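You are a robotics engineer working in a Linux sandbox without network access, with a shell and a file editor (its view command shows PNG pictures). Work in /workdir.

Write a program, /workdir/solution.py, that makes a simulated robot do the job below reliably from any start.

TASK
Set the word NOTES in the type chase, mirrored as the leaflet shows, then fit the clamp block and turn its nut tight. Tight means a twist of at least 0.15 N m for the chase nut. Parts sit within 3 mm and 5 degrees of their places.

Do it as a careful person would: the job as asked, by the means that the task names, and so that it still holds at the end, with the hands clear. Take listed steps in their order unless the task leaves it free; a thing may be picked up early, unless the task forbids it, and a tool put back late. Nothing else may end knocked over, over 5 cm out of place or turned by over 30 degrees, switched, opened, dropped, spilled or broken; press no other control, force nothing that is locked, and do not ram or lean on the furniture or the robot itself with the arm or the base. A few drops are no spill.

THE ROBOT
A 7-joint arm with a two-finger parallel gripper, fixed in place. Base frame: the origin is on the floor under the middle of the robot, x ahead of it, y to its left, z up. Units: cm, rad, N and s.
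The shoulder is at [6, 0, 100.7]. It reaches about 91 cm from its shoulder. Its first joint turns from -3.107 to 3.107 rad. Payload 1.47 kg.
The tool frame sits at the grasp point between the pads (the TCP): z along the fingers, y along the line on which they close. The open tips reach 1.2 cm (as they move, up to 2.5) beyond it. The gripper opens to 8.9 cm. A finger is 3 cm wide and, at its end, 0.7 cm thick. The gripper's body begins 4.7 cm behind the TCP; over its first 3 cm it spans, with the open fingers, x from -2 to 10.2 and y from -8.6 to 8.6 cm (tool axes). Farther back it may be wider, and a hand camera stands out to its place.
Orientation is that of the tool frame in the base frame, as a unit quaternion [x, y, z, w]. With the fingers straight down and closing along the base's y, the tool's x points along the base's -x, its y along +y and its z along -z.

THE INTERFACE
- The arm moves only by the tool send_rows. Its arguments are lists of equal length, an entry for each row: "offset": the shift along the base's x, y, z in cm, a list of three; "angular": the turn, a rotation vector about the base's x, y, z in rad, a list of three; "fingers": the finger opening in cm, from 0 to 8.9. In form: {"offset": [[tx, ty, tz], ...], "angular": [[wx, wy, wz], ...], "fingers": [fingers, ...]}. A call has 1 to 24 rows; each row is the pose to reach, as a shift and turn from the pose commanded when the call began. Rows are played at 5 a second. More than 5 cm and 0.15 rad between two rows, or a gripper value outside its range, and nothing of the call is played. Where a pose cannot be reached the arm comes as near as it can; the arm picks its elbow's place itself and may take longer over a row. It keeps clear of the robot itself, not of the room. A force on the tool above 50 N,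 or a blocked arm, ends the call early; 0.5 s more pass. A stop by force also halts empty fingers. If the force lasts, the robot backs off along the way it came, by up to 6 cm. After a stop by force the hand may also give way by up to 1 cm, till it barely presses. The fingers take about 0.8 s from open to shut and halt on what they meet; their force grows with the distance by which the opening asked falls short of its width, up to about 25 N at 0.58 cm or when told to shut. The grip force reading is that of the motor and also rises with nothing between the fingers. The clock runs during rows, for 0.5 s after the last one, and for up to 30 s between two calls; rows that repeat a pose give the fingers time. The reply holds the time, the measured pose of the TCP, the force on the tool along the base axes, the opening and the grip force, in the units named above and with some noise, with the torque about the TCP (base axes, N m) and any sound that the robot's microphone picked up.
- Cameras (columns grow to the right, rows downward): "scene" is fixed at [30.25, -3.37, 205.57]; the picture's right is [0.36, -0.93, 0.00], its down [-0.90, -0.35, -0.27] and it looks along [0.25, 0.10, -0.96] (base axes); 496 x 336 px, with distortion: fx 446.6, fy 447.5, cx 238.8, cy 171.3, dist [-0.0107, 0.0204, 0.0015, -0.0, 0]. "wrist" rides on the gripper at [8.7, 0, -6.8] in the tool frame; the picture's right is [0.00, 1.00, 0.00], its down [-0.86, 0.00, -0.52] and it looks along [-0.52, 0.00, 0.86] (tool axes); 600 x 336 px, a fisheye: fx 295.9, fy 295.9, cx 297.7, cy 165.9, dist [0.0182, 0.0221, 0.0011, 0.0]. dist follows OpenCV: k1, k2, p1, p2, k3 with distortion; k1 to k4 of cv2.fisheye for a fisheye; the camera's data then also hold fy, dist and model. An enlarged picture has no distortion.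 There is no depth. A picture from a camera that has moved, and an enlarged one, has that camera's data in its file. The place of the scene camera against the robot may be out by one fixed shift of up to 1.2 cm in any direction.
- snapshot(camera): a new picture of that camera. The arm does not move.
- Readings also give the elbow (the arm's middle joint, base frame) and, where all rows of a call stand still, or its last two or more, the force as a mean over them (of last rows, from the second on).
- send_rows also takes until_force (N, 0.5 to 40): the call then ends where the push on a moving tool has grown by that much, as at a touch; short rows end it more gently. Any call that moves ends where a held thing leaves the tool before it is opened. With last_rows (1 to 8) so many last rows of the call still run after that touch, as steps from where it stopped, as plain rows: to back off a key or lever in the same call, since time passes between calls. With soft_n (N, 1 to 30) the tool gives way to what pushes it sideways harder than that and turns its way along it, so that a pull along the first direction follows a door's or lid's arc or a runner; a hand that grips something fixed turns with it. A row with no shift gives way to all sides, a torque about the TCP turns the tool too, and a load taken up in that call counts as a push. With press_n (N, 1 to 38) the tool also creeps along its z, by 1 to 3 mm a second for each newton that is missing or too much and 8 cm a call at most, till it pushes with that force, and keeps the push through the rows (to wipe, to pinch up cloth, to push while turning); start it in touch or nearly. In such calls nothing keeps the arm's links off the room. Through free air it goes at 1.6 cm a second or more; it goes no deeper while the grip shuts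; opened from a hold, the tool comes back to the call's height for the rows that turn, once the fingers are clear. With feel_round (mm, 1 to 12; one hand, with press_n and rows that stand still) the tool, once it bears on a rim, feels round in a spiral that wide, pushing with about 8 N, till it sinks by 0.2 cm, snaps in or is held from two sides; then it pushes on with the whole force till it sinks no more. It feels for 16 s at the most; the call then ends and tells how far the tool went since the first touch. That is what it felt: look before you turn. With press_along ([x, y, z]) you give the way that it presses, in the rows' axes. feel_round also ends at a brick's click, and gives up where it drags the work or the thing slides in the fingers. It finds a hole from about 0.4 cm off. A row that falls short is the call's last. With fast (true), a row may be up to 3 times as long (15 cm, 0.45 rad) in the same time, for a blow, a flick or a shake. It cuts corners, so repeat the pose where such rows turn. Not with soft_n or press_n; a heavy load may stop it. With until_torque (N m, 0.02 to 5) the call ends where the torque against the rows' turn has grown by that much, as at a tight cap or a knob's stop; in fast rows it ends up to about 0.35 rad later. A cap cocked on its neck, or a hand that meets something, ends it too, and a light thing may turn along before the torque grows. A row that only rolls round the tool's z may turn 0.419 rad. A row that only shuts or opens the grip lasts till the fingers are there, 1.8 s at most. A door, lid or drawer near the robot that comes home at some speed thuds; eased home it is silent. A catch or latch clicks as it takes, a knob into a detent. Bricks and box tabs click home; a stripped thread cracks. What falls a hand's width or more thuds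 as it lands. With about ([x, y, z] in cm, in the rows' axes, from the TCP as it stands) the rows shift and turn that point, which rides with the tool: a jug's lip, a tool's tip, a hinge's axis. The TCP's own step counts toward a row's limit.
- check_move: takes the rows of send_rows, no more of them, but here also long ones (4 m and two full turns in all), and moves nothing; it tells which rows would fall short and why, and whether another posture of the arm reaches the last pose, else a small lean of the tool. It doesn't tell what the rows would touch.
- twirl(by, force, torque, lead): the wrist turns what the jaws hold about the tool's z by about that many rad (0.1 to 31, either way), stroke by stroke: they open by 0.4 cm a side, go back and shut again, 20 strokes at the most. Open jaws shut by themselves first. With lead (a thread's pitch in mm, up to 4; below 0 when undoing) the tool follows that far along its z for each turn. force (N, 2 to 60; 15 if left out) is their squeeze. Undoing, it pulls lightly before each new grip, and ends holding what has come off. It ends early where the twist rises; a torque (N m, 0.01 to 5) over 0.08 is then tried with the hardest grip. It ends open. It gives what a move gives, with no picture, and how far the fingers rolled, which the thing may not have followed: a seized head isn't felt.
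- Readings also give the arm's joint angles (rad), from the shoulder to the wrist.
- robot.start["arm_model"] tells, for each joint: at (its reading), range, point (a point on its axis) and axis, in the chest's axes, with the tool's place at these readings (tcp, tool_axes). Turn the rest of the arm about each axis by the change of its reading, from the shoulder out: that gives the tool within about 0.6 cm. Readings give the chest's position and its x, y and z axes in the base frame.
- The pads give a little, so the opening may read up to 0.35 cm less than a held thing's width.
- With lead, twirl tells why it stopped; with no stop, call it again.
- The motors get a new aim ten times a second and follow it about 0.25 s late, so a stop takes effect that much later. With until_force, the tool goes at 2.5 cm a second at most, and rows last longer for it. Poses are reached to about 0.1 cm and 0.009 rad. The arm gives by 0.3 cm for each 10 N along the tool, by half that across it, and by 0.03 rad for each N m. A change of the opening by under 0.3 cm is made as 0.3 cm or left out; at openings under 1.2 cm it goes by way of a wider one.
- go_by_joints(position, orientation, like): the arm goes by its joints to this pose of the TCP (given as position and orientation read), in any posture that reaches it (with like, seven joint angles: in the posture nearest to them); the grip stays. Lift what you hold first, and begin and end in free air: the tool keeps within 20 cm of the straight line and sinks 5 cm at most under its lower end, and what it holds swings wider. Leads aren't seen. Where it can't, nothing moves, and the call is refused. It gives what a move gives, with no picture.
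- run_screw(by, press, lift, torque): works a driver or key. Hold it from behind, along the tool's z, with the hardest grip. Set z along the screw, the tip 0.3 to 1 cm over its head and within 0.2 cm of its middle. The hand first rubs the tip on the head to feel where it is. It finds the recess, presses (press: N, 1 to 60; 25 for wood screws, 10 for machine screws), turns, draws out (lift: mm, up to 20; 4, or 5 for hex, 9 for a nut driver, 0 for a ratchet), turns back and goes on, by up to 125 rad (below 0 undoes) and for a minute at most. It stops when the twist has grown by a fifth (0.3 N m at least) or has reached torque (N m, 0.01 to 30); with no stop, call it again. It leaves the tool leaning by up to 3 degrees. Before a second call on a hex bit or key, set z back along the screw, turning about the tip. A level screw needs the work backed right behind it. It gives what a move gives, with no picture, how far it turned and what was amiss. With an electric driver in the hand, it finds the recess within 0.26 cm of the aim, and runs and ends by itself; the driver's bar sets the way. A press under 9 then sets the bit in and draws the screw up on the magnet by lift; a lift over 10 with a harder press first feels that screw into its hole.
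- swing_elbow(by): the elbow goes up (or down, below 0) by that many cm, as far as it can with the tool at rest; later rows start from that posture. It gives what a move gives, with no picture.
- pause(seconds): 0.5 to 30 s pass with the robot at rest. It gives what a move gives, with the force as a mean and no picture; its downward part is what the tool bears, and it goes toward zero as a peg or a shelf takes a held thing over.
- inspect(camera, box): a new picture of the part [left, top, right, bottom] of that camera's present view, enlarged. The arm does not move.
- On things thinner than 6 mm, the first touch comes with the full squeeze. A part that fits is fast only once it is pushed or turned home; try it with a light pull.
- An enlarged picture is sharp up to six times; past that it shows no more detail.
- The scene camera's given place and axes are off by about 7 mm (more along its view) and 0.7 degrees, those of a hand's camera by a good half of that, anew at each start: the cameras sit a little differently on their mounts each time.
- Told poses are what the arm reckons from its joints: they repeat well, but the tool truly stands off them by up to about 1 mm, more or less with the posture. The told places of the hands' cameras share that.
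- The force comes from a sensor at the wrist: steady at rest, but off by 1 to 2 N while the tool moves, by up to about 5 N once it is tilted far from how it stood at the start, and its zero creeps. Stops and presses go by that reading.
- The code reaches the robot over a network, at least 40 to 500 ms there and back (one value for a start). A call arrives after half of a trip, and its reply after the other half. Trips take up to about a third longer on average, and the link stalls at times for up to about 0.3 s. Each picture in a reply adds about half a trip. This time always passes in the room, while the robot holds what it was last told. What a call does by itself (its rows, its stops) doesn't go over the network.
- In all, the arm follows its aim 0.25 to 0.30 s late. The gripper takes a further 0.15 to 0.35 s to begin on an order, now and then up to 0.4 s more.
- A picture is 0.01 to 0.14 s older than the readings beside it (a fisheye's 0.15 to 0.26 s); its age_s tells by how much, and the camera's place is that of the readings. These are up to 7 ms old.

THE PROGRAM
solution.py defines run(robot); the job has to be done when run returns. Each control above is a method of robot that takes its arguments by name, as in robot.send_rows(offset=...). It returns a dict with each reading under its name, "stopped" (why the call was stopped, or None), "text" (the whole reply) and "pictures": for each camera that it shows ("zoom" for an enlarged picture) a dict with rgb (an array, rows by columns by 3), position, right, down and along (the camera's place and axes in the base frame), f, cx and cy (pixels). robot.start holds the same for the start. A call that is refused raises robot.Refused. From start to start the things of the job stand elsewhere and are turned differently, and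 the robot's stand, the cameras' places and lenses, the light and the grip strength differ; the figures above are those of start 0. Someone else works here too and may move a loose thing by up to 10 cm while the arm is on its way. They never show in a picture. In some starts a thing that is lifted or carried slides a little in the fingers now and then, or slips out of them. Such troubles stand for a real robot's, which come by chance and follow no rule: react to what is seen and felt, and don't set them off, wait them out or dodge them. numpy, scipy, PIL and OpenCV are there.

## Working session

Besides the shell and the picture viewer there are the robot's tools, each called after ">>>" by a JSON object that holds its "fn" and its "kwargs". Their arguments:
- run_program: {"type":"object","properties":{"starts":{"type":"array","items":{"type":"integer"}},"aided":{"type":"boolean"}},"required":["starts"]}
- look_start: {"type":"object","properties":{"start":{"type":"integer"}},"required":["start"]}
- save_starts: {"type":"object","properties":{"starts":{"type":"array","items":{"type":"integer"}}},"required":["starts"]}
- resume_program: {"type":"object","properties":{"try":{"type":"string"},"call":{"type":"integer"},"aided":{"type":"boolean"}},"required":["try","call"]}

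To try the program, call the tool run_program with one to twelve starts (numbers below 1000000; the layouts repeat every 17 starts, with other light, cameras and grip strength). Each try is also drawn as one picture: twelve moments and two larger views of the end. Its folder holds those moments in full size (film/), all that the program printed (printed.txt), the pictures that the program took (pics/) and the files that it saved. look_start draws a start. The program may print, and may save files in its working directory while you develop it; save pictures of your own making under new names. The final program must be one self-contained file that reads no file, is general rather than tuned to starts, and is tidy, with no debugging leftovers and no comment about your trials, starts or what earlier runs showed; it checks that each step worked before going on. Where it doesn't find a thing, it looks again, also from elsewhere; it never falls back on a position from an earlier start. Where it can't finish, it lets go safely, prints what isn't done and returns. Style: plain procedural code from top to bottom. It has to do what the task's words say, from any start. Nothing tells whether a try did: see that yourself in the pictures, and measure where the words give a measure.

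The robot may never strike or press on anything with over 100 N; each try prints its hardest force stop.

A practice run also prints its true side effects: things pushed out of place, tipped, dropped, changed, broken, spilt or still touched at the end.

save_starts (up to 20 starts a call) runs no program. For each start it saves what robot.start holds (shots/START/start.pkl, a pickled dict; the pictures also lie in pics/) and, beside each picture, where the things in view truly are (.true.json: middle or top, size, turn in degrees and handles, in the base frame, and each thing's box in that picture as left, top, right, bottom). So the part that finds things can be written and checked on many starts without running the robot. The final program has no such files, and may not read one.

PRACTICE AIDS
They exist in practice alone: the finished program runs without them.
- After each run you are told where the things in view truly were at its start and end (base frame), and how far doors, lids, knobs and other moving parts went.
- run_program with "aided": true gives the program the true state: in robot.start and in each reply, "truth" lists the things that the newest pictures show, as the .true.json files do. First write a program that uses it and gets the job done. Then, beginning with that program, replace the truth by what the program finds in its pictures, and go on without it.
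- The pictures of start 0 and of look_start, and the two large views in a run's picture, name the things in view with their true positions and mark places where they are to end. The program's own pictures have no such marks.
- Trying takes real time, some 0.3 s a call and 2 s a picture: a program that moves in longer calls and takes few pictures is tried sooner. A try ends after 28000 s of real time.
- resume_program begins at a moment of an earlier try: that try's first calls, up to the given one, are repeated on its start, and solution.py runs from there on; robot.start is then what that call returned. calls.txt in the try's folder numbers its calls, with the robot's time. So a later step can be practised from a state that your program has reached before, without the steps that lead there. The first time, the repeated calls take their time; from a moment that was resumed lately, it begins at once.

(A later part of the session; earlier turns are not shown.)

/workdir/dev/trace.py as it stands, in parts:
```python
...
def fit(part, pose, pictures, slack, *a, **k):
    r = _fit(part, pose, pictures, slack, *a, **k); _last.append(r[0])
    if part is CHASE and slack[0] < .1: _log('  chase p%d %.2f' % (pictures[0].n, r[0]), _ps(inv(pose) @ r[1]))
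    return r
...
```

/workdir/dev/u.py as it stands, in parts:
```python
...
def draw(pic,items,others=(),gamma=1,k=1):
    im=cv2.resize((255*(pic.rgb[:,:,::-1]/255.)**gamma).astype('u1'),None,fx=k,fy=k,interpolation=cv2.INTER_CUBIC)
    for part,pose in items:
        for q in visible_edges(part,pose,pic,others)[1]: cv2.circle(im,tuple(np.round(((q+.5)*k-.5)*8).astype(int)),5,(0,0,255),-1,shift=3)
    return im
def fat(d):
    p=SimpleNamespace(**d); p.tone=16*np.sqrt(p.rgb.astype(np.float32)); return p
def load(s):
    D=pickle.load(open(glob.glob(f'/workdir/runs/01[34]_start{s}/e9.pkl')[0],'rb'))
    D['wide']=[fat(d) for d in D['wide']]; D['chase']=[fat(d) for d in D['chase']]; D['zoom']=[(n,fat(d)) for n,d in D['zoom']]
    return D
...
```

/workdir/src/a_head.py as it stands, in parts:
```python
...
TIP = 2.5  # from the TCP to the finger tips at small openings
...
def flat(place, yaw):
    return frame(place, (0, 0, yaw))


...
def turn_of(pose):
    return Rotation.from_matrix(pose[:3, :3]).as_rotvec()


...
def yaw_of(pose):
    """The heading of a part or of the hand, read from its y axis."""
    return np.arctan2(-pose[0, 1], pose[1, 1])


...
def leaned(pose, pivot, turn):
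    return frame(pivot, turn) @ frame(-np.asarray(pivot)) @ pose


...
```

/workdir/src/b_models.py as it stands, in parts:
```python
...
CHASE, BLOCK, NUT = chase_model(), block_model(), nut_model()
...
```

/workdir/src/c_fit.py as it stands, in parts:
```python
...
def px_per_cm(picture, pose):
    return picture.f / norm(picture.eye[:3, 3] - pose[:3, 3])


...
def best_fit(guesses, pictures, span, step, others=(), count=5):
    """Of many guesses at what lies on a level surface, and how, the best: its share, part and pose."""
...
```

```bash
cd /workdir; for s in 28 17; do echo == $s; cat runs/016_start$s/trace.txt | cut -c1-220; cat runs/016_start$s/printed.txt; done; ls runs/016_start28 runs/016_start28/film
```

```text
== 28
   7.5 cal 0.99 [ 0.33 -0.22 -0.92] [0.  0.2 0.3]
  16.7   best_fit p4 chase 0.77 [51.59 41.46 73.77] [ -0.   -0.  -44.9]
  16.7   best_fit p5 clamp block 0.74 [58.5  21.65 73.88] [  -0.    -0.  -146.1]
  16.7   best_fit p6 type T 0.69 [30.04 63.03 74.13] [ -0.    0.  -53.6]
  16.7   best_fit p7 type E 0.66 [23.3  61.02 74.26] [  0.   -0.  -53.7]
  16.7   best_fit p8 type H 0.83 [33.05 58.92 74.34] [ -0.    0.  -53.5]
  16.7   best_fit p9 type M 0.74 [26.21 57.12 74.06] [  0.   -0.  -53.4]
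  16.7   best_fit p10 type O 0.80 [29.29 52.98 74.48] [ -0.   -0.  126.7]
  16.7   best_fit p11 type S 0.83 [36.02 54.93 74.36] [ -0.   -0.  -53.7]
  16.7   best_fit p12 type E 0.00 [35.97 37.4  74.16] [ 0.  0. 45.]
  34.9   best_fit p14 type N 0.89 [32.14 49.1  74.32] [  0.   -0.  126.2]
  49.3   best_fit p18 type E 0.70 [23.3  61.22 73.83] [ -0.   -0.  -53.5]
  68.4   best_fit p23 nut 0.95 [79.37 38.7  73.92] [-0.  0.  0.]
  81.4   best_fit p24 chase 0.53 [51.7  41.57 74.  ] [ -0.    0.  -45.1]
  86.1   best_fit p26 type S 0.98 [36.04 55.01 74.32] [  0.   -0.  126.6]
  93.9 pick type S True 1.88
  93.9   hand p27 [0.96 0.95 0.95] [-0.01  0.02 -0.  ] [0.2 0.  0.2] 1.88
  96.8   hand p28 [0.79 0.85 0.85] [ 0.  0. -0.] [-0.  -0.   0.2] 1.88
  96.8   chase p28 0.36 [ 0.01 -0.02  0.  ] [-0.   0.   0.2]
 103.3   best_fit p29 chase 0.44 [51.68 41.55 74.01] [ -0.   -0.  -45.5]
 107.3   best_fit p32 chase 0.79 [51.59 41.51 73.77] [ -0.  -0. -45.]
 107.3   best_fit p33 type N 0.11 [35.42 39.33 74.01] [-0.   0.  51.9]
 120.6   best_fit p34 chase 0.46 [51.57 41.5  74.11] [ -0.    0.  -45.3]
 124.5   best_fit p37 chase 0.79 [51.58 41.52 73.81] [ -0.  -0. -45.]
 124.5   best_fit p38 type N 0.12 [35.11 39.89 74.26] [  -0.    -0.  -114.8]
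 133.6   PLAY short stopped in row 20: the held thing left the tool; the commanded pose is now the measured one [1.36 0.13] [0.3, 0.2, -0.3] [1.253, 0.623, -0.642, 1.574, 0.435, 1.108, -2.539]
 133.6   TEXT ['heard: thud', 'stopped in row 20: the held thing left the tool; the commanded pose is now the measured one']
 137.1   best_fit p39 chase 0.48 [51.68 41.57 73.78] [ -0.   -0.  -45.2]
 141.2   best_fit p42 chase 0.79 [51.57 41.54 73.81] [ -0.  -0. -45.]
 141.2   best_fit p43 type T 0.24 [38.48 34.74 73.97] [-0.  -0.  61.3]
 141.2   best_fit p44 type T 0.38 [ 8.92 44.19 74.48] [ -0.  -0. -99.]
 155.0   PLAY short None [1.19 0.76] [0.4, 0.0, 0.0] [3.061, -1.278, -1.618, 1.436, -1.274, 1.562, -0.972]
 155.0   best_fit p45 chase 0.54 [51.63 41.51 73.89] [ -0.    0.  -45.3]
 156.8   PLAY short None [5.23 0.03] [0.0, 0.0, -0.5] [3.06, -1.281, -1.62, 1.442, -1.276, 1.559, -0.97]
 156.8 insert False None
 160.9   best_fit p48 type M 0.34 [37.9  33.73 74.26] [   0.     0.  -119.5]
 160.9   best_fit p49 type T 0.39 [ 9.29 44.19 73.78] [ 0.  -0.  80.9]
 167.8   best_fit p51 type M 0.35 [37.4  33.91 73.74] [  -0.    0. -120.]
 167.8   best_fit p52 type S 0.38 [-3.21 51.35 74.41] [ -0.   -0.  -98.6]
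 176.0   best_fit p54 type M 0.34 [38.28 33.31 73.66] [   0.    -0.  -120.1]
 181.1   best_fit p56 type M 0.29 [38.08 32.98 73.66] [-0.  -0.  60.1]
 186.5   best_fit p58 type H 0.32 [37.64 33.3  73.86] [  0.  -0. 150.]
 186.5   best_fit p59 type N 0.36 [ 3.94 37.63 74.09] [ 0.  -0.  70.4]
 193.0   best_fit p61 type M 0.35 [37.23 33.59 73.76] [ 0.   0.  60.2]
 193.0   best_fit p62 type E 0.12 [-16.95  27.33  73.85] [  0.   -0.  131.7]
 204.5   best_fit p65 type S 0.39 [ 5.88 52.48 74.46] [ 0.  -0.  92.9]
 215.2   best_fit p68 type T 0.24 [38.72 32.39 74.46] [ 0.   0.  59.5]
real 257 s
the type S has slipped out of the fingers
not done: cannot find the type S
== 17
   9.1 cal 1.00 [0.11 0.07 0.85] [0.  0.1 0.2]
  19.5   best_fit p4 chase 0.73 [65.74 -1.99 73.86] [  0.   -0.  -89.8]
  19.5   best_fit p5 clamp block 0.70 [ 75.67 -20.68  73.84] [-0.  -0.  27.6]
  19.5   best_fit p6 type T 0.67 [71.43 32.57 74.16] [ -0.    0.  -77.6]
  19.5   best_fit p7 nut 0.95 [ 67.92 -15.89  73.92] [ 0.  0. -0.]
  19.5   best_fit p8 type H 0.73 [72.44 27.57 74.31] [ -0.    0.  102.3]
  19.5   best_fit p9 type E 0.63 [64.37 33.41 74.39] [  0.    0.  -77.6]
  19.5   best_fit p10 type M 0.77 [65.43 28.51 74.46] [  0.   -0.  -77.6]
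  19.5   best_fit p11 type S 0.73 [73.5  22.66 74.38] [ -0.   -0.  -76.9]
  19.5   best_fit p12 type O 0.77 [66.5  23.63 74.48] [ -0.   -0.  -77.8]
  19.5   best_fit p13 type N 0.84 [67.62 18.81 74.39] [ -0.   -0.  -77.2]
  19.5   best_fit p14 type T 0.03 [53.43  1.92 73.72] [-0.  -0.  27.1]
  44.4   best_fit p16 type E 0.70 [64.29 33.41 74.52] [ -0.   -0.  -77.6]
  44.4   best_fit p17 type E 0.16 [62.66 58.09 73.98] [-0.  0. 90.]
  54.0   best_fit p19 type T 0.04 [ 50.28 -18.28  73.97] [-0.   0.  18.5]
  68.5   best_fit p20 chase 0.71 [65.81 -2.02 74.05] [ -0.   -0.  -90.1]
  73.8   best_fit p22 type S 0.00 [73.37 22.24 74.38] [ -0.   -0.  -79.4]
  73.8 pick type S False 3.97
  80.0   best_fit p24 type S 0.74 [69.16 25.24 74.2 ] [ -0.   -0.  -79.2]
real 106 s
the type S is not where it was seen
not done: no room to take the type S
runs/016_start28:
calls.txt
film
film.png
pics
pics.pkl
printed.txt
solution.py
trace.txt

runs/016_start28/film:
00_0s.png
01_17s.png
02_29s.png
03_49s.png
04_70s.png
05_85s.png
06_103s.png
07_117s.png
08_141s.png
09_171s.png
10_193s.png
11_217s.png
```

```bash
cd /workdir; for s in 21 25 29 20; do echo == $s; grep -v "best_fit\|  hand p\|chase p" runs/016_start$s/trace.txt | cut -c1-220; cat runs/016_start$s/printed.txt; done
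```

```text
== 21
  10.7 cal 1.00 [-0.06 -0.07 -0.21] [ 0.  -0.3  0.3]
  92.9 pick type S True 1.89
  92.9   SLID p20 [0.39 0.91 0.91] [-0.21 -0.03 -0.15] [ 0.1 -0.1  0. ] 1.89
 106.5   RETRY rise 0.49
 111.5   RETRY rise 0.40
 116.2 insert True [ 0.29 -0.04 -0.11]
 124.7 seated type S True
 139.7 pick type E True 1.89
 153.3 insert True [0.32 0.02 0.04]
 162.2 seated type E True
 177.2 pick type T True 1.89
 177.2   SLID p28 [0.83 0.95 0.95] [ 0.12  0.03 -0.18] [ 0.1 -0.1  0.2] 1.89
 190.9 insert True [ 0.32  0.05 -0.12]
 199.4 seated type T True
 222.2 pick type O True 1.89
 222.2   SLID p32 [0.38 0.96 0.96] [-0.2   0.06 -0.14] [ 0.4 -0.2  0.2] 1.89
 235.3 insert True [ 0.3   0.02 -0.08]
 243.9 seated type O True
 258.3 pick type N True 1.89
 262.0   SLID p37 [0.76 0.87 0.86] [ 0.17  0.02 -0.18] [ 0.6 -0.3  0.4] 1.89
 271.7   RETRY rise 0.47
 276.8   RETRY rise 0.37
 281.6 insert True [ 0.3  -0.03 -0.13]
 290.4 seated type N True
 304.9 pick clamp block True 1.89
 319.8 insert True [ 0.01  0.04 -0.  ]
 323.7 seated clamp block True
 338.5 pick nut True 2.43
 350.8 insert True [-0.   -0.05 -0.04]
real 738 s
-0.92 0.64
0.1 2.32; 0.13 2.32; 0.19 2.32; 0.1 2.32; 0.19 2.32; 0.21 2.32; 0.24 2.32; 5.9754828772724595
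twist 0.24000000000000002
== 25
   7.2 cal 0.97 [ 0.16 -0.16 -0.94] [-0.   0.1 -0. ]
  66.2 pick type S True 1.89
  76.3 insert True [0.31 0.05 0.05]
  83.6 seated type S True
  95.9 pick type E True 1.89
 107.0 insert True [0.27 0.05 0.04]
 114.7 seated type E True
 128.0 pick type T True 1.96
 128.0   SLID p28 [0.64 0.66 0.61] [-0.83 -0.08  1.05] [ 1.2 13.6  0.5] 1.96
 128.0 CANNOT SEAT 0.21374977894473238 0.0
 139.0 ASIDE
 149.2 pick type T True 1.89
 149.2   SLID p30 [0.62 0.64 0.63] [-1.1   0.05  0.84] [1.1 7.6 1. ] 1.89
 149.2 CANNOT SEAT 0.13960610478939373 0.0
 158.8 ASIDE
 169.2 pick type T True 1.89
 179.9 insert True [0.37 0.02 0.03]
 187.8 seated type T True
 199.4 pick type O True 1.89
 209.9 insert True [0.28 0.03 0.04]
 217.4 seated type O True
 238.2 pick type N True 1.89
 238.2   SLID p40 [0.46 0.98 0.99] [-0.22 -0.03 -0.11] [0.1 0.2 0.1] 1.89
 248.6 insert True [ 0.31  0.02 -0.07]
 255.8 seated type N True
 267.3 pick clamp block True 1.89
 270.6   SLID p45 [0.76 0.74 0.76] [-0.18 -0.   -0.99] [-0.3 17.2  0.3] 1.89
 270.6 CANNOT SEAT 0.30594808576217913 0.0
 270.6 insert False [0.08 0.02 3.64]
 270.6   SLID p46 [0.69 0.8  0.65] [-0.38 -0.01  1.12] [ -0.2 -16.8  -0.2] 1.89
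 284.2 insert False [-3.92  0.38  7.75]
 295.9 insert True [-0.07  0.02  0.13]
 299.2 seated clamp block True
 310.5 pick nut True 2.48
 320.2 insert True [-0.01 -0.01  0.08]
real 570 s
-1.08 1.16
0.08 2.31; 0.14 2.31; 0.1 2.31; 0.21 2.31; 0.19 2.31; 0.27 2.31; 6.05125519085255
twist 0.27
== 29
   6.8 cal 1.00 [-0.48 -0.27  0.42] [ 0.   0.1 -0.1]
  81.3 pick type S True 1.89
  81.3   SLID p24 [0.43 0.94 0.94] [ 0.22 -0.04  0.19] [-0.1 -0.3 -0.3] 1.89
  81.3 CANNOT SEAT 0.0032056819633241415 0.0
  91.6 ASIDE
 102.3 pick type S True 1.89
 102.3   SLID p26 [0.72 0.94 0.93] [-0.23 -0.01  0.23] [ 0.4 -0.5  0.8] 1.89
 102.3 CANNOT SEAT 0.012199763842175764 0.0
 112.3 ASIDE
 123.0 pick type S True 1.89
 123.0   SLID p28 [0.48 0.93 0.93] [ 0.07  0.04 -0.24] [ 0.2 -0.4  0.6] 1.89
 133.7 insert True [ 0.26  0.03 -0.19]
 141.2 seated type S True
 154.2 pick type E True 1.89
 154.2   SLID p32 [0.71 0.97 0.97] [ 0.11 -0.02 -0.21] [-0.3 -0.7  0. ] 1.89
 165.9 insert True [ 0.29  0.07 -0.16]
 173.7 seated type E True
 186.1 pick type T True 1.89
 186.1   SLID p36 [0.8  0.99 0.96] [-0.2  -0.01  0.27] [-0.  -1.2  0. ] 1.89
 186.1 CANNOT SEAT 0.019136896803099965 0.0
 197.2 ASIDE
 207.9 pick type T True 1.89
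 219.7   RETRY rise 0.50
 223.9   RETRY rise 0.46
 227.9 insert True [ 0.32 -0.04 -0.16]
 235.6 seated type T True
 256.4 pick type O True 1.89
 256.4   SLID p42 [0.38 0.97 0.98] [ 0.21 -0.    0.26] [-0.1 -0.3  0.3] 1.89
 256.4 CANNOT SEAT 0.004898420843694857 0.0023186501560616968
 267.2 ASIDE
 278.2 pick type O True 1.89
 278.2   SLID p44 [0.43 0.97 0.96] [ 0.08 -0.   -0.27] [ 0.1 -0.2  0.2] 1.89
 289.9 insert True [ 0.33  0.03 -0.22]
 297.6 seated type O True
 318.9 pick type N True 1.89
 318.9   SLID p48 [0.41 0.98 0.99] [ 0.19 -0.02  0.25] [-0.1 -0.9 -0.1] 1.89
 318.9 CANNOT SEAT 0.007582228909389401 0.0
 328.8 ASIDE
 339.3 pick type N True 1.89
 339.3   SLID p50 [0.38 0.95 0.95] [ 0.13  0.05 -0.27] [ 0.1 -0.9  0. ] 1.89
 350.8 insert True [ 0.38  0.08 -0.2 ]
 358.6 seated type N True
 370.2 pick clamp block True 1.92
 383.0   RETRY rise 1.54
 387.0   RETRY rise 0.23
 391.1   RETRY rise 0.27
 395.7 insert True [-0.18 -0.02  0.  ]
 399.0 seated clamp block True
 411.5 pick nut True 2.32
 411.5   SLID p58 [0.73 1.   1.  ] [-0.01 -0.11 -0.21] [-1.4  0.4 -0. ] 2.32
 421.8 insert True [-0.03 -0.02 -0.13]
real 641 s
-0.96 0.96
0.08 2.32; 0.18 2.32; 0.16 2.32; 0.19 2.32; 0.19 2.32; 0.22 2.32; 6.008290953069082
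twist 0.22
== 20
   7.5 cal 1.00 [ 0.21 -0.37  0.87] [ 0.  -0.3  0.2]
  89.4 pick type S True 1.88
 101.6 insert True [ 0.25  0.05 -0.07]
 109.7 seated type S True
 124.1 pick type E True 1.88
 137.0 insert True [0.27 0.05 0.05]
 145.9 seated type E True
 159.8 pick type T True 1.88
 172.6 insert True [ 0.33  0.04 -0.05]
 181.1 seated type T True
 195.7 pick type O True 1.88
 199.6   SLID p36 [0.43 0.92 0.91] [ 0.05 -0.   -0.24] [-0.  -1.8 -0. ] 1.88
 208.9   RETRY rise 0.43
 213.8   RETRY rise 0.39
 218.3 insert True [ 0.29 -0.03 -0.07]
 226.4 seated type O True
 240.4 pick type N True 1.88
 253.1 insert True [0.24 0.05 0.04]
 261.9 seated type N True
 276.1 pick clamp block True 1.91
 280.2   SLID p44 [0.75 0.81 0.81] [-0.19 -0.01  0.16] [-0.1  0.5 -0.1] 1.91
 293.8 insert False [-3.84  0.38  7.73]
 308.5   RETRY rise 1.08
 322.6 insert True [-0.14 -0.02  0.15]
 326.6 seated clamp block True
 340.1 pick nut True 2.31
 351.4 insert True [ 0.03 -0.05 -0.03]
real 569 s
-1.32 1.56
0.08 2.31; 0.03 2.31; 0.1 2.31; 0.11 2.31; 0.15 2.31; 0.14 2.31; 0.16 2.31; 0.2 2.31; 0.19 2.31; 0.22 2.31; 5.998094120084748
twist 0.22
```

```bash
cd /workdir; cat > dev/v1.py <<'E'
exec(open('/workdir/dev/u.py').read())
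# usage: v1.py out cols width run:idx ...
out,cols,w=sys.argv[1],int(sys.argv[2]),int(sys.argv[3])
ims=[];C={}
for a in sys.argv[4:]:
    r,i=a.split(':')
    if r not in C: C[r]=pickle.load(open(glob.glob(f'/workdir/runs/{r}*/pics.pkl')[0],'rb'))
    im=C[r][int(i)]['rgb'][:,:,::-1]
    k=w/max(im.shape[1],im.shape[0]*1.3)
    im=cv2.resize(im,None,fx=k,fy=k,interpolation=cv2.INTER_AREA)
    c=np.zeros((int(w/1.3)+2,w+2,3),'u1'); c[:im.shape[0],:im.shape[1]]=im
    cv2.putText(c,a,(4,14),0,.45,(0,255,0),1); ims.append(c)
while len(ims)%cols: ims.append(ims[0]*0)
cv2.imwrite(out,np.vstack([np.hstack(ims[i:i+cols]) for i in range(0,len(ims),cols)]))
E
python3 dev/v1.py /tmp/a.png 3 520 016_start29:23 016_start29:24 016_start29:26 016_start29:28 016_start25:28 016_start25:45; grep -n "hand p\|SLID\|best_fit p2[2-9]" runs/016_start29/trace.txt | head -30
```

```text
18:  68.7   best_fit p23 type S 0.95 [51.5  23.67 74.37] [  0.    0.  -94.9]
20:  81.3   SLID p24 [0.43 0.94 0.94] [ 0.22 -0.04  0.19] [-0.1 -0.3 -0.3] 1.89
23:  94.7   best_fit p25 type S 0.94 [49.72 22.58 74.41] [ 0.1  0.2 85. ]
25: 102.3   SLID p26 [0.72 0.94 0.93] [-0.23 -0.01  0.23] [ 0.4 -0.5  0.8] 1.89
28: 115.4   best_fit p27 type S 0.94 [49.62 22.57 74.42] [ -0.3  -0.  -95.5]
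30: 123.0   SLID p28 [0.48 0.93 0.93] [ 0.07  0.04 -0.24] [ 0.2 -0.4  0.6] 1.89
31: 126.0   hand p29 [0.88 0.86 0.87] [-0. -0. -0.] [ 0.  -0.   0.3] 1.89
38: 154.2   SLID p32 [0.71 0.97 0.97] [ 0.11 -0.02 -0.21] [-0.3 -0.7  0. ] 1.89
39: 158.2   hand p33 [0.86 0.86 0.86] [-0. -0. -0.] [-0.  0.  0.] 1.89
46: 186.1   SLID p36 [0.8  0.99 0.96] [-0.2  -0.01  0.27] [-0.  -1.2  0. ] 1.89
51: 207.9   hand p38 [0.86 0.91 0.92] [-0.09 -0.01 -0.  ] [-0.1 -0.   0.2] 1.89
52: 211.9   hand p39 [0.87 0.93 0.94] [-0.01 -0.    0.  ] [ 0.  -0.   0.2] 1.89
61: 256.4   SLID p42 [0.38 0.97 0.98] [ 0.21 -0.    0.26] [-0.1 -0.3  0.3] 1.89
66: 278.2   SLID p44 [0.43 0.97 0.96] [ 0.08 -0.   -0.27] [ 0.1 -0.2  0.2] 1.89
67: 282.1   hand p45 [0.91 0.92 0.9 ] [-0.  0. -0.] [0.1 0.  0.1] 1.89
74: 318.9   SLID p48 [0.41 0.98 0.99] [ 0.19 -0.02  0.25] [-0.1 -0.9 -0.1] 1.89
79: 339.3   SLID p50 [0.38 0.95 0.95] [ 0.13  0.05 -0.27] [ 0.1 -0.9  0. ] 1.89
80: 342.9   hand p51 [0.85 0.85 0.84] [-0. -0. -0.] [ 0.  -0.   0.2] 1.89
87: 370.2   hand p54 [0.75 0.78 0.71] [-0.04 -0.01  0.  ] [-0.1  0.   0.5] 1.92
88: 373.2   hand p55 [0.74 0.78 0.79] [-0.04 -0.01  0.  ] [-0.2 -0.   0.2] 1.92
98: 411.5   SLID p58 [0.73 1.   1.  ] [-0.01 -0.11 -0.21] [-1.4  0.4 -0. ] 2.32
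99: 414.6   hand p59 [1. 1. 1.] [-0.  0.  0.] [0. 0. 0.] 2.32
```

View /tmp/a.png

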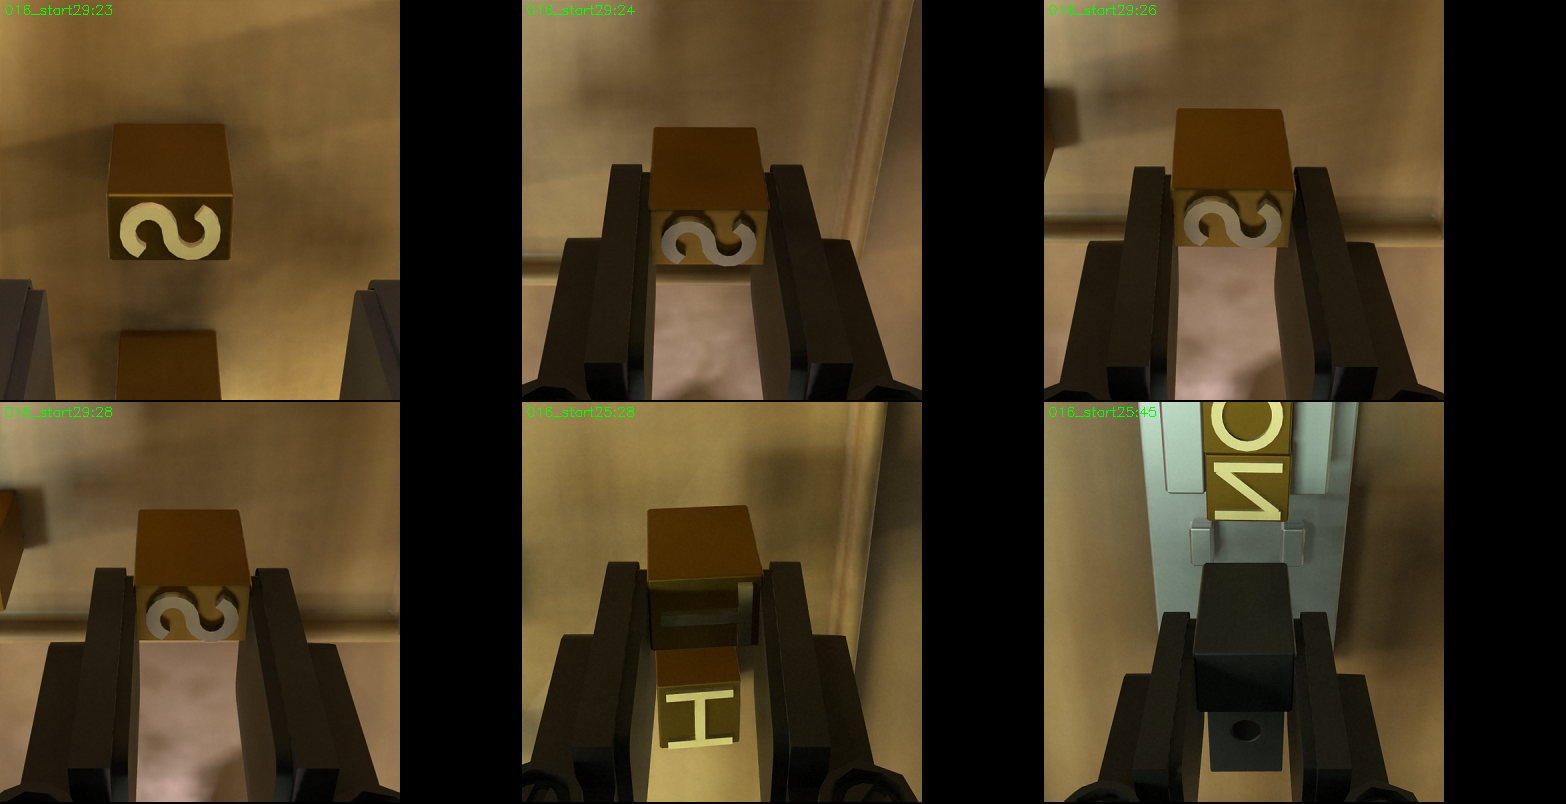

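```bash
cd /workdir; sed -n 14,62p runs/016_start29/trace.txt | cut -c1-160; head -50 runs/016_start29/calls.txt | tail -22 | cut -c1-250
```

```text
  40.0   best_fit p17 type O 0.97 [44.78 26.44 74.48] [ 0.   0.  85.6]
  40.0   best_fit p18 type T 0.28 [39.9  22.95 73.62] [ -0.    0.  -95.1]
  40.0   best_fit p19 type S 0.36 [31.22 45.02 74.21] [  -0.    -0.  -137.7]
  61.8   best_fit p21 chase 0.62 [60.89  2.87 74.17] [  0.    0.  -89.5]
  68.7   best_fit p23 type S 0.95 [51.5  23.67 74.37] [  0.    0.  -94.9]
  81.3 pick type S True 1.89
  81.3   SLID p24 [0.43 0.94 0.94] [ 0.22 -0.04  0.19] [-0.1 -0.3 -0.3] 1.89
  81.3 CANNOT SEAT 0.0032056819633241415 0.0
  91.6 ASIDE
  94.7   best_fit p25 type S 0.94 [49.72 22.58 74.41] [ 0.1  0.2 85. ]
 102.3 pick type S True 1.89
 102.3   SLID p26 [0.72 0.94 0.93] [-0.23 -0.01  0.23] [ 0.4 -0.5  0.8] 1.89
 102.3 CANNOT SEAT 0.012199763842175764 0.0
 112.3 ASIDE
 115.4   best_fit p27 type S 0.94 [49.62 22.57 74.42] [ -0.3  -0.  -95.5]
 123.0 pick type S True 1.89
 123.0   SLID p28 [0.48 0.93 0.93] [ 0.07  0.04 -0.24] [ 0.2 -0.4  0.6] 1.89
 126.0   hand p29 [0.88 0.86 0.87] [-0. -0. -0.] [ 0.  -0.   0.3] 1.89
 126.0   chase p29 0.62 [-0.02 -0.06  0.  ] [ 0.  -0.  -0.4]
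 133.7 insert True [ 0.26  0.03 -0.19]
 141.2   best_fit p30 type S 0.97 [60.85  9.83 76.35] [  0.   -0.  -89.9]
 141.2 seated type S True
 146.5   best_fit p31 type E 0.97 [45.93 36.65 74.47] [ -0.    0.  -94.9]
 154.2 pick type E True 1.89
 154.2   SLID p32 [0.71 0.97 0.97] [ 0.11 -0.02 -0.21] [-0.3 -0.7  0. ] 1.89
 158.2   hand p33 [0.86 0.86 0.86] [-0. -0. -0.] [-0.  0.  0.] 1.89
 158.2   chase p33 0.62 [0.01 0.01 0.  ] [ 0.  0. -0.]
 165.9 insert True [ 0.29  0.07 -0.16]
 173.7   best_fit p34 type E 1.00 [60.86  8.5  76.32] [  0.  -0. -90.]
 173.7 seated type E True
 178.6   best_fit p35 type T 0.95 [52.31 33.55 74.39] [ -0.   0. -95.]
 186.1 pick type T True 1.89
 186.1   SLID p36 [0.8  0.99 0.96] [-0.2  -0.01  0.27] [-0.  -1.2  0. ] 1.89
 186.1 CANNOT SEAT 0.019136896803099965 0.0
 197.2 ASIDE
 200.4   best_fit p37 type T 0.97 [39.26 24.16 73.91] [ -0.2   0.1 -94.8]
 207.9 pick type T True 1.89
 207.9   hand p38 [0.86 0.91 0.92] [-0.09 -0.01 -0.  ] [-0.1 -0.   0.2] 1.89
 211.9   hand p39 [0.87 0.93 0.94] [-0.01 -0.    0.  ] [ 0.  -0.   0.2] 1.89
 211.9   chase p39 0.62 [-0.01  0.01  0.  ] [ 0.   0.  -0.1]
 219.7   RETRY rise 0.50
 223.9   RETRY rise 0.46
 227.9 insert True [ 0.32 -0.04 -0.16]
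 235.6   best_fit p40 type T 0.95 [60.81  7.06 76.41] [  0.  -0. -90.]
 235.6 seated type T True
 243.9   best_fit p41 type O 0.92 [45.13 26.72 74.42] [ -0.   -0.  -94.9]
 256.4 pick type O True 1.89
 256.4   SLID p42 [0.38 0.97 0.98] [ 0.21 -0.    0.26] [-0.1 -0.3  0.3] 1.89
 256.4 CANNOT SEAT 0.004898420843694857 0.0023186501560616968
29 50.4 s snapshot
30 57.0 s send_rows
31 58.0 s send_rows
32 58.2 s inspect
33 61.8 s send_rows
34 61.9 s inspect
35 67.4 s send_rows
36 68.7 s send_rows
37 68.8 s inspect
38 75.2 s send_rows
39 76.1 s send_rows
40 77.9 s send_rows
41 79.6 s send_rows
42 81.3 s send_rows
43 81.4 s inspect
44 83.3 s send_rows
45 86.2 s send_rows
46 88.1 s send_rows
47 89.9 s send_rows
48 91.6 s send_rows
49 93.1 s send_rows
50 94.7 s send_rows
```

```bash
cd /workdir; cat > dev/v2.py <<'E'
exec(open('/workdir/dev/u.py').read())
def P(r): return pickle.load(open(glob.glob(f'/workdir/runs/{r}*/pics.pkl')[0],'rb'))
ims=[]
for r,i,pose in (('016_start28',24,flat((51.7,41.57,74),np.radians(-45.1))),('016_start28',25,flat((51.7,41.57,74),np.radians(-45.1))),('016_start29',21,flat((60.89,2.87,74.17),np.radians(-89.5))),('016_start29',22,flat((60.89,2.87,74.17),np.radians(-89.5)))):
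    p=fat(P(r)[i]); print(p.rgb.shape,p.faint,px_per_cm(p,pose))
    im=draw(p,[(CHASE,pose)]); k=780/im.shape[1]; im=cv2.resize(im,None,fx=k,fy=k,interpolation=cv2.INTER_CUBIC)
    c=np.zeros((620,780,3),'u1'); c[:min(620,im.shape[0])]=im[:620]; ims.append(c)
cv2.imwrite('/tmp/a.png',np.vstack([np.hstack(ims[:2]),np.hstack(ims[2:])]))
E
python3 dev/v2.py
```

```text
(600, 600, 3) 3.4648743 24.531710503755406
(600, 600, 3) 3.4862518 24.319579639992632
(600, 600, 3) 3.6810303 23.349581287443467
(600, 600, 3) 3.6478424 23.97582146599023
```

View /tmp/a.png

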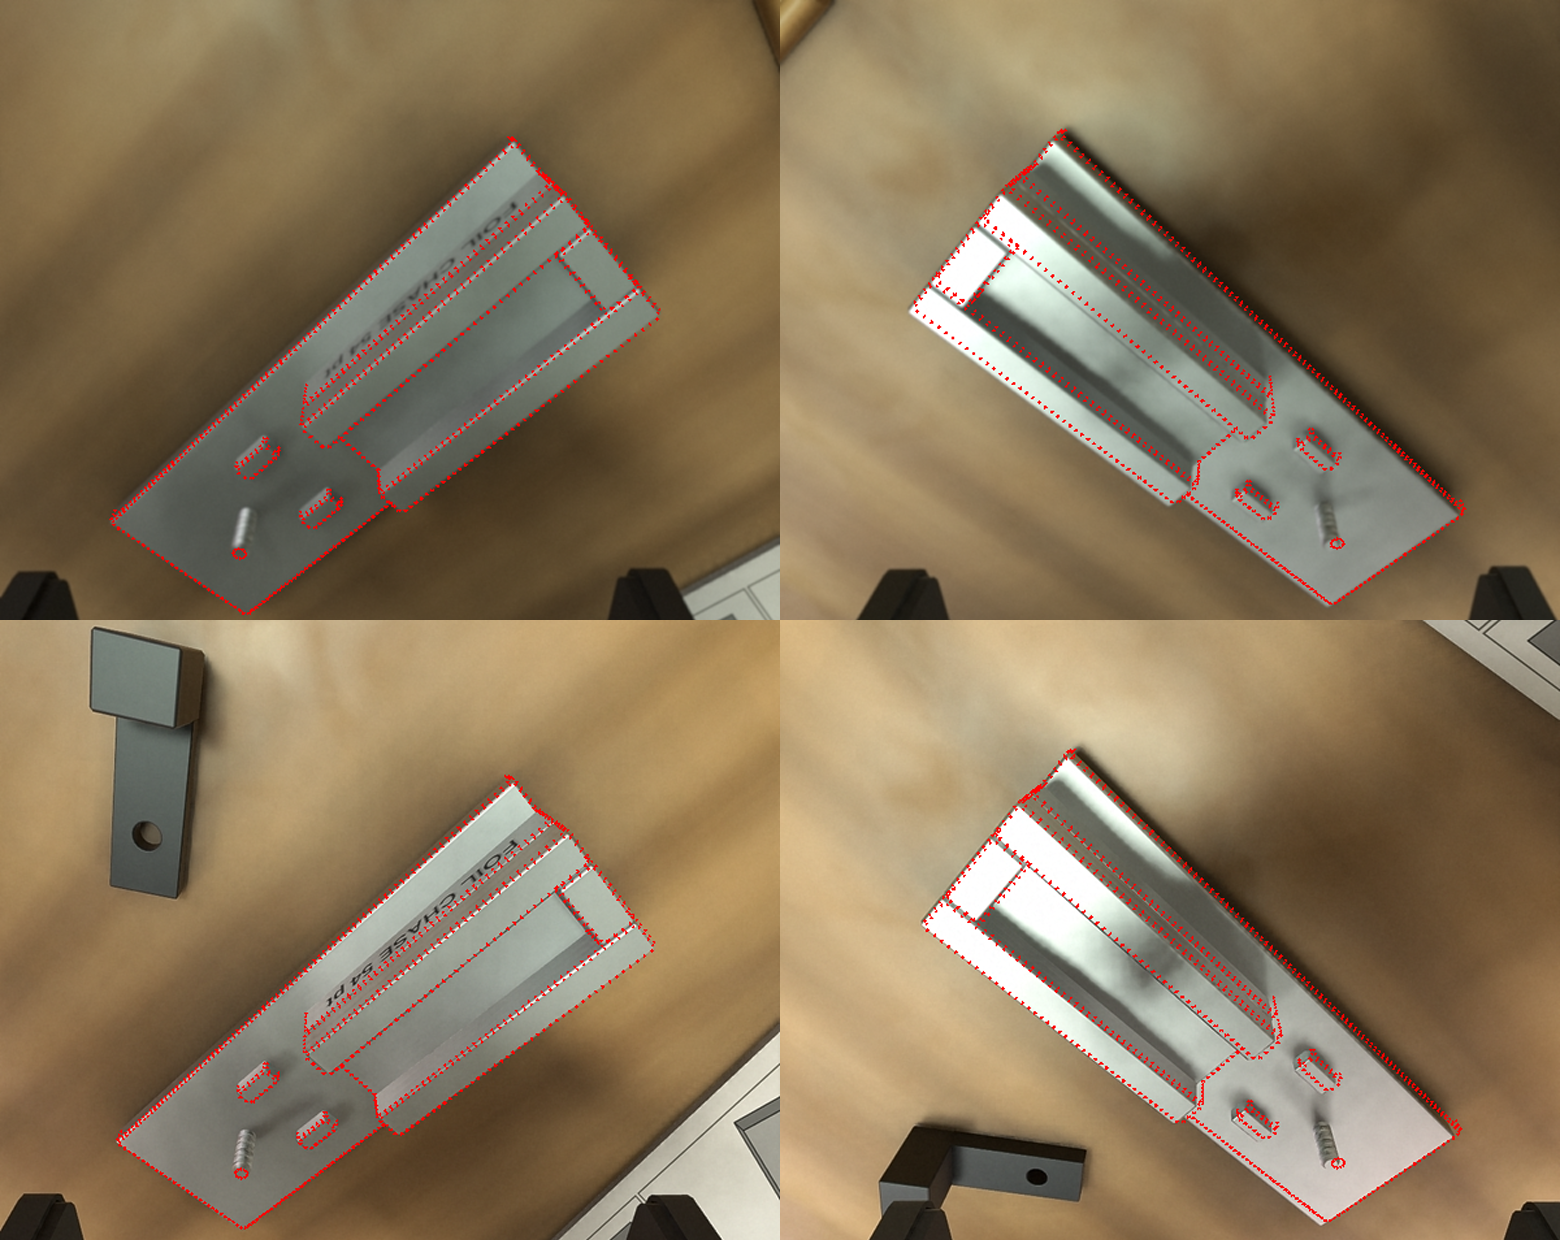

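```bash
cd /workdir; cat > dev/t7.py <<'E'
exec(open('/workdir/dev/u.py').read())
import re
for d in sorted(glob.glob('/workdir/runs/01[56]_start*')):
    P=pickle.load(open(d+'/pics.pkl','rb')); T=open(d+'/trace.txt').read()
    m=re.findall(r'best_fit p(\d+) chase ([\d.]+) \[(.*?)\] \[(.*?)\]',T)[1]
    i=int(m[0]); pose=flat([float(x) for x in m[2].split()],np.radians(float(m[3].split()[2])))
    out=[];rays=[]
    for p in (fat(P[i]),fat(P[i+1])):
        g=[(CHASE,pose@flat((0,0,z),y)) for z in(-.4,0,.4) for y in (-.02,0,.02)]
        s,_,q=best_fit(g,[p],.8,.08,(),2); out.append('%.2f %s %.2f'%(s,q[:3,3].round(2),np.degrees(yaw_of(q))))
    zs=[float(x.split()[2]) for n,s,x in re.findall(r'best_fit p\d+ (type .) (0.9\d|1.00) \[(.*?)\]',T)]
    print(d[-7:],m[1],pose[:3,3],'|',' | '.join(out),[z for z in zs if z<75][-5:])
E
python3 dev/t7.py; python3 - <<'E'
import json,glob
for s in (0,4,11):
    for f in glob.glob(f'/workdir/shots/{s}/pics/*scene*.true.json')[:1]:
        d=json.load(open(f)); 
        for t in (d if isinstance(d,list) else d.get('things',d)):
            if s==0 or 'tray' in t['name']: print({k:v for k,v in t.items() if k!='box'})
E
```

```text
_start2 0.84 [50.78 -1.92 73.96] | 0.84 [50.76 -1.91 73.99] -89.83 | 0.88 [50.8  -1.91 74.  ] -89.72 [74.44, 74.52, 74.43, 74.41, 74.36]
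start17 0.71 [65.81 -2.02 74.05] | 0.76 [65.84 -2.06 74.01] -90.06 | 0.73 [65.78 -2.02 74.01] -90.23 []
start20 0.87 [70.81  7.99 74.05] | 0.87 [70.81  7.98 74.05] -90.03 | 0.87 [70.81  8.   74.06] -90.06 [74.45, 74.52, 74.44, 74.45, 74.45]
start21 0.78 [ 70.82 -11.96  74.1 ] | 0.83 [ 70.86 -11.99  74.04] -89.99 | 0.81 [ 70.79 -11.96  74.06] -90.16 [74.44, 74.43, 74.5, 74.44, 74.4]
start25 0.88 [70.76 -7.12 74.07] | 0.87 [70.78 -7.14 74.05] -90.09 | 0.91 [70.75 -7.11 74.05] -90.14 [74.45, 74.05, 74.04, 74.45, 74.42]
start28 0.53 [51.7  41.57 74.  ] | 0.77 [51.72 41.57 73.99] -45.09 | 0.71 [51.53 41.46 74.  ] -45.23 [74.32]
start29 0.62 [60.89  2.87 74.17] | 0.80 [60.95  2.85 74.11] -89.78 | 0.81 [60.71  2.92 74.08] -90.47 [73.91, 74.42, 73.97, 74.4, 74.42]
{'name': 'letter s type', 'centre': [73.6, 22.7, 75.7], 'size': [1.2, 1.9, 2.3], 'yaw': -77.0, 'tilt': 0, 'foot_top_z': [74.5, 76.8]}
{'name': 'letter e type', 'centre': [64.5, 33.5, 75.7], 'size': [1.4, 1.9, 2.3], 'yaw': -77.0, 'tilt': 0, 'foot_top_z': [74.5, 76.8]}
{'name': 'letter t type', 'centre': [71.4, 32.5, 75.7], 'size': [1.6, 1.9, 2.3], 'yaw': -77.0, 'tilt': 0, 'foot_top_z': [74.5, 76.8]}
{'name': 'letter o type', 'centre': [66.6, 23.7, 75.7], 'size': [1.8, 1.9, 2.3], 'yaw': -77.0, 'tilt': 0, 'foot_top_z': [74.5, 76.8]}
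{'name': 'letter n type', 'centre': [67.7, 18.9, 75.7], 'size': [1.7, 1.9, 2.3], 'yaw': -77.0, 'tilt': 0, 'foot_top_z': [74.5, 76.8]}
{'name': 'clamp block', 'centre': [75.7, -20.6, 75.5], 'size': [6.2, 1.9, 3.0], 'yaw': 28.0, 'tilt': 0, 'foot_top_z': [74.0, 77.0]}
{'name': 'chase nut', 'centre': [68.0, -15.9, 74.7], 'size': [2.5, 2.5, 1.5], 'yaw': 85.0, 'tilt': 0, 'foot_top_z': [74.0, 75.5]}
{'name': 'letter m type', 'centre': [65.5, 28.6, 75.7], 'size': [2.2, 1.9, 2.3], 'yaw': -77.0, 'tilt': 0, 'foot_top_z': [74.5, 76.8]}
{'name': 'type tray', 'centre': [30.3, 57.1, 74.5], 'size': [22.0, 15.0, 1.1], 'yaw': -53.0, 'tilt': 0, 'foot_top_z': [74.0, 75.1]}
```

```bash
cd /workdir; cat > dev/t7.py <<'E'
exec(open('/workdir/dev/u.py').read())
import re
for d in sorted(glob.glob('/workdir/runs/01[56]_start*')):
    P=pickle.load(open(d+'/pics.pkl','rb')); T=open(d+'/trace.txt').read()
    m=re.findall(r'best_fit p(\d+) chase ([\d.]+) \[(.*?)\] \[(.*?)\]',T)[1]
    i=int(m[0]); pose=flat([float(x) for x in m[2].split()],np.radians(float(m[3].split()[2])))
    pics=(fat(P[i]),fat(P[i+1]))
    print(d[-7:])
    for it in range(3):
        out=[];A=[];b=[];qs=[]
        for p in pics:
            g=[(CHASE,pose@flat((0,0,z),y)) for z in(-.4,0,.4) for y in (-.02,0,.02)]
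            s,_,q=best_fit(g,[p],.8,.08,(),2); 
            s2,q2=fit(CHASE,q,[p],(.3,.3,.3,.03,.03,.03)); t=turn_of(inv(q)@q2)
            out.append('%.2f %s %.2f  6dof %.2f %s'%(s,q[:3,3].round(2),np.degrees(yaw_of(q)),s2,np.degrees(t).round(2)))
            R=(inv(q)@p.hand)[:3,:3]  # hand axes in chase
            A+= [R[1],.3*R[0],.5*np.array([0,0,1])]; b+=[t[1],.3*t[0],0]
        w=np.linalg.lstsq(np.array(A),np.array(b),rcond=None)[0]
        print('   ',' | '.join(out),np.degrees(w).round(2))
        for p in pics: p.eye=p.hand@leaned(inv(p.hand)@p.eye,(0,0,TIP-.5),-w)
E
python3 dev/t7.py
```

```text
_start2
    0.84 [50.76 -1.91 73.99] -89.83  6dof 0.85 [-0.5  -0.16 -0.01] | 0.88 [50.8  -1.91 74.  ] -89.72  6dof 0.88 [ 0.22 -0.06 -0.02] [ 0.09 -0.1   0.  ]
    0.82 [50.77 -1.9  73.97] -89.87  6dof 0.85 [-0.51 -0.04  0.02] | 0.88 [50.82 -1.91 73.99] -89.69  6dof 0.88 [ 0.35 -0.05 -0.04] [ 0.   -0.01  0.  ]
    0.82 [50.77 -1.89 73.97] -89.87  6dof 0.85 [-0.51 -0.03  0.02] | 0.88 [50.82 -1.91 73.99] -89.69  6dof 0.88 [ 0.36 -0.05 -0.05] [0. 0. 0.]
start17
    0.76 [65.84 -2.06 74.01] -90.06  6dof 0.75 [-0.17 -0.38 -0.13] | 0.73 [65.78 -2.02 74.01] -90.23  6dof 0.73 [-0.19 -0.33  0.16] [ 0.06 -0.47  0.  ]
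    0.75 [65.82 -2.   73.95] -90.28  6dof 0.75 [-0.46 -0.03  0.09] | 0.73 [65.83 -1.97 73.96] -90.03  6dof 0.73 [ 0.18 -0.05 -0.03] [ 0.   -0.01  0.  ]
    0.75 [65.82 -1.99 73.95] -90.28  6dof 0.75 [-0.46 -0.02  0.09] | 0.73 [65.83 -1.97 73.96] -90.03  6dof 0.73 [ 0.19 -0.04 -0.04] [ 0. -0.  0.]
start20
    0.87 [70.81  7.98 74.05] -90.03  6dof 0.86 [-0.2  -0.38 -0.08] | 0.87 [70.81  8.   74.06] -90.06  6dof 0.87 [ 0.04 -0.24  0.09] [ 0.1  -0.39  0.  ]
    0.86 [70.79  8.03 74.01] -90.12  6dof 0.85 [-0.41 -0.04  0.01] | 0.87 [70.86  8.03 74.03] -89.89  6dof 0.87 [ 0.38 -0.04 -0.07] [ 0.   -0.01  0.  ]
    0.87 [70.79  8.03 74.  ] -90.12  6dof 0.85 [-0.41 -0.04  0.  ] | 0.87 [70.86  8.03 74.03] -89.89  6dof 0.87 [ 0.39 -0.04 -0.07] [ 0. -0.  0.]
start21
    0.83 [ 70.86 -11.99  74.04] -89.99  6dof 0.83 [-0.05 -0.27 -0.1 ] | 0.81 [ 70.79 -11.96  74.06] -90.16  6dof 0.81 [-0.15 -0.32  0.14] [-0.02 -0.4   0.  ]
    0.84 [ 70.83 -11.95  74.  ] -90.14  6dof 0.83 [-0.34 -0.02  0.04] | 0.81 [ 70.82 -11.91  74.01] -90.00  6dof 0.80 [ 0.12 -0.04 -0.01] [ 0.   -0.01  0.  ]
    0.85 [ 70.83 -11.95  74.  ] -90.13  6dof 0.83 [-0.35 -0.01  0.04] | 0.80 [ 70.82 -11.91  74.01] -89.99  6dof 0.81 [ 0.12 -0.03 -0.02] [-0. -0.  0.]
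start25
    0.87 [70.78 -7.14 74.05] -90.09  6dof 0.87 [ 0.02 -0.27 -0.1 ] | 0.91 [70.75 -7.11 74.05] -90.14  6dof 0.91 [ 0.02 -0.18  0.07] [ 0.05 -0.29  0.  ]
    0.85 [70.76 -7.11 74.02] -90.21  6dof 0.87 [-0.15 -0.04  0.01] | 0.90 [70.78 -7.09 74.02] -90.04  6dof 0.90 [ 0.26 -0.02 -0.03] [ 0.01 -0.01  0.  ]
    0.85 [70.76 -7.11 74.01] -90.22  6dof 0.87 [-0.16 -0.03  0.01] | 0.90 [70.78 -7.09 74.02] -90.03  6dof 0.90 [ 0.28 -0.01 -0.03] [ 0. -0.  0.]
start28
    0.77 [51.72 41.57 73.99] -45.09  6dof 0.75 [-0.01 -0.32 -0.15] | 0.71 [51.53 41.46 74.  ] -45.23  6dof 0.72 [ 0.01 -0.26  0.09] [ 0.04 -0.38  0.  ]
    0.75 [51.68 41.59 73.94] -45.27  6dof 0.75 [-0.25 -0.03  0.03] | 0.70 [51.53 41.51 73.95] -45.05  6dof 0.71 [ 0.29 -0.04 -0.07] [-0.01 -0.02  0.  ]
    0.76 [51.67 41.59 73.94] -45.27  6dof 0.75 [-0.26 -0.03  0.03] | 0.70 [51.53 41.51 73.95] -45.04  6dof 0.71 [ 0.3  -0.02 -0.08] [ 0. -0.  0.]
start29
    0.80 [60.95  2.85 74.11] -89.78  6dof 0.86 [ 0.24 -0.97 -0.44] | 0.81 [60.71  2.92 74.08] -90.47  6dof 0.89 [-0.46 -0.81  0.45] [ 0.13 -1.2   0.  ]
    0.86 [60.86  2.99 73.99] -90.21  6dof 0.86 [-0.44 -0.08 -0.02] | 0.88 [60.83  3.03 74.02] -89.96  6dof 0.89 [ 0.47 -0.06 -0.06] [ 0.01 -0.03  0.  ]
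    0.87 [60.86  3.   73.99] -90.22  6dof 0.86 [-0.46 -0.05 -0.01] | 0.88 [60.84  3.03 74.02] -89.95  6dof 0.89 [ 0.5  -0.04 -0.07] [ 0. -0.  0.]
```

```bash
cd /workdir; python3 - <<'E'
import cv2,numpy as np,glob
ims=[cv2.imread(glob.glob(f'shots/{s}/pics/*scene.png')[0]) for s in (0,2,4,5,11,12)]
cv2.imwrite('/tmp/a.png',np.vstack([np.hstack(ims[:3]),np.hstack(ims[3:])]))
import json
for s in range(17):
    d=json.load(open(glob.glob(f'shots/{s}/pics/*scene*.true.json')[0])); d=d if isinstance(d,list) else d.get('things',d)
    T={t['name']:t for t in d}
    if 'type tray' in T:
        t=T['type tray']; a=np.radians(t['yaw']); R=np.array([[np.cos(a),np.sin(a)],[-np.sin(a),np.cos(a)]])
        print(s,t['size'],t['yaw'],[(n[7],tuple((R@(np.array(v['centre'][:2])-t['centre'][:2])).round(1).tolist())) for n,v in T.items() if 'letter' in n])
E
```

```text
1 [22.0, 15.0, 1.1] -101.0 [('s', (5.0, 3.3)), ('e', (-7.5, -3.4)), ('t', (-5.0, 3.3)), ('o', (2.5, -3.4)), ('n', (7.5, -3.3)), ('m', (-2.5, -3.3)), ('h', (-0.0, 3.3))]
2 [22.0, 15.0, 1.1] -60.0 [('s', (5.0, 3.2)), ('e', (-7.5, -3.3)), ('t', (-5.0, 3.3)), ('o', (2.5, -3.3)), ('n', (7.4, -3.4)), ('m', (-2.5, -3.3)), ('h', (0.1, 3.3))]
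3 [22.0, 15.0, 1.1] -104.0 [('s', (5.0, 3.3)), ('e', (-7.5, -3.2)), ('t', (-5.0, 3.4)), ('o', (2.5, -3.3)), ('n', (7.5, -3.3)), ('m', (-2.5, -3.2)), ('h', (0.0, 3.3))]
5 [22.0, 15.0, 1.1] -59.0 [('s', (4.9, 3.3)), ('e', (-7.6, -3.3)), ('t', (-5.0, 3.3)), ('o', (2.5, -3.2)), ('n', (7.5, -3.3)), ('m', (-2.5, -3.3))]
6 [22.0, 15.0, 1.1] -87.0 [('s', (5.0, 3.3)), ('e', (-7.5, -3.4)), ('t', (-5.0, 3.3)), ('o', (2.5, -3.3)), ('n', (7.5, -3.3)), ('m', (-2.5, -3.4)), ('h', (-0.0, 3.3))]
7 [22.0, 15.0, 1.1] -94.0 [('s', (5.0, 3.4)), ('e', (-7.5, -3.3)), ('t', (-5.0, 3.4)), ('o', (2.5, -3.2)), ('n', (7.5, -3.3)), ('h', (-0.0, 3.3)), ('m', (-2.5, -3.3))]
9 [22.0, 15.0, 1.1] -80.0 [('s', (5.0, 3.3)), ('e', (-7.6, -3.2)), ('t', (-5.0, 3.3)), ('o', (2.5, -3.3)), ('n', (7.4, -3.3)), ('m', (-2.5, -3.3)), ('h', (-0.0, 3.3))]
11 [22.0, 15.0, 1.1] -53.0 [('s', (5.0, 3.3)), ('e', (-7.5, -3.3)), ('t', (-5.0, 3.3)), ('o', (2.5, -3.4)), ('n', (7.5, -3.4)), ('m', (-2.5, -3.4)), ('h', (-0.0, 3.3))]
12 [22.0, 15.0, 1.1] -95.0 [('s', (5.0, 3.3)), ('e', (-7.4, -3.4)), ('t', (-5.0, 3.3)), ('o', (2.5, -3.3)), ('n', (7.5, -3.4)), ('h', (0.0, 3.3)), ('m', (-2.4, -3.3))]
13 [22.0, 15.0, 1.1] -101.0 [('s', (5.0, 3.3)), ('e', (-7.5, -3.3)), ('t', (-5.0, 3.3)), ('o', (2.5, -3.3)), ('n', (7.5, -3.2)), ('m', (-2.5, -3.2)), ('h', (-0.0, 3.4))]
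15 [22.0, 15.0, 1.1] -106.0 [('s', (5.0, 3.4)), ('e', (-7.5, -3.3)), ('t', (-5.0, 3.3)), ('o', (2.5, -3.2)), ('n', (7.5, -3.3)), ('h', (-0.0, 3.3)), ('m', (-2.5, -3.3))]
16 [22.0, 15.0, 1.1] -98.0 [('s', (5.0, 3.3)), ('e', (-7.5, -3.3)), ('t', (-5.0, 3.3)), ('o', (2.5, -3.3)), ('n', (7.5, -3.3)), ('m', (-2.5, -3.3)), ('h', (0.0, 3.3))]
```

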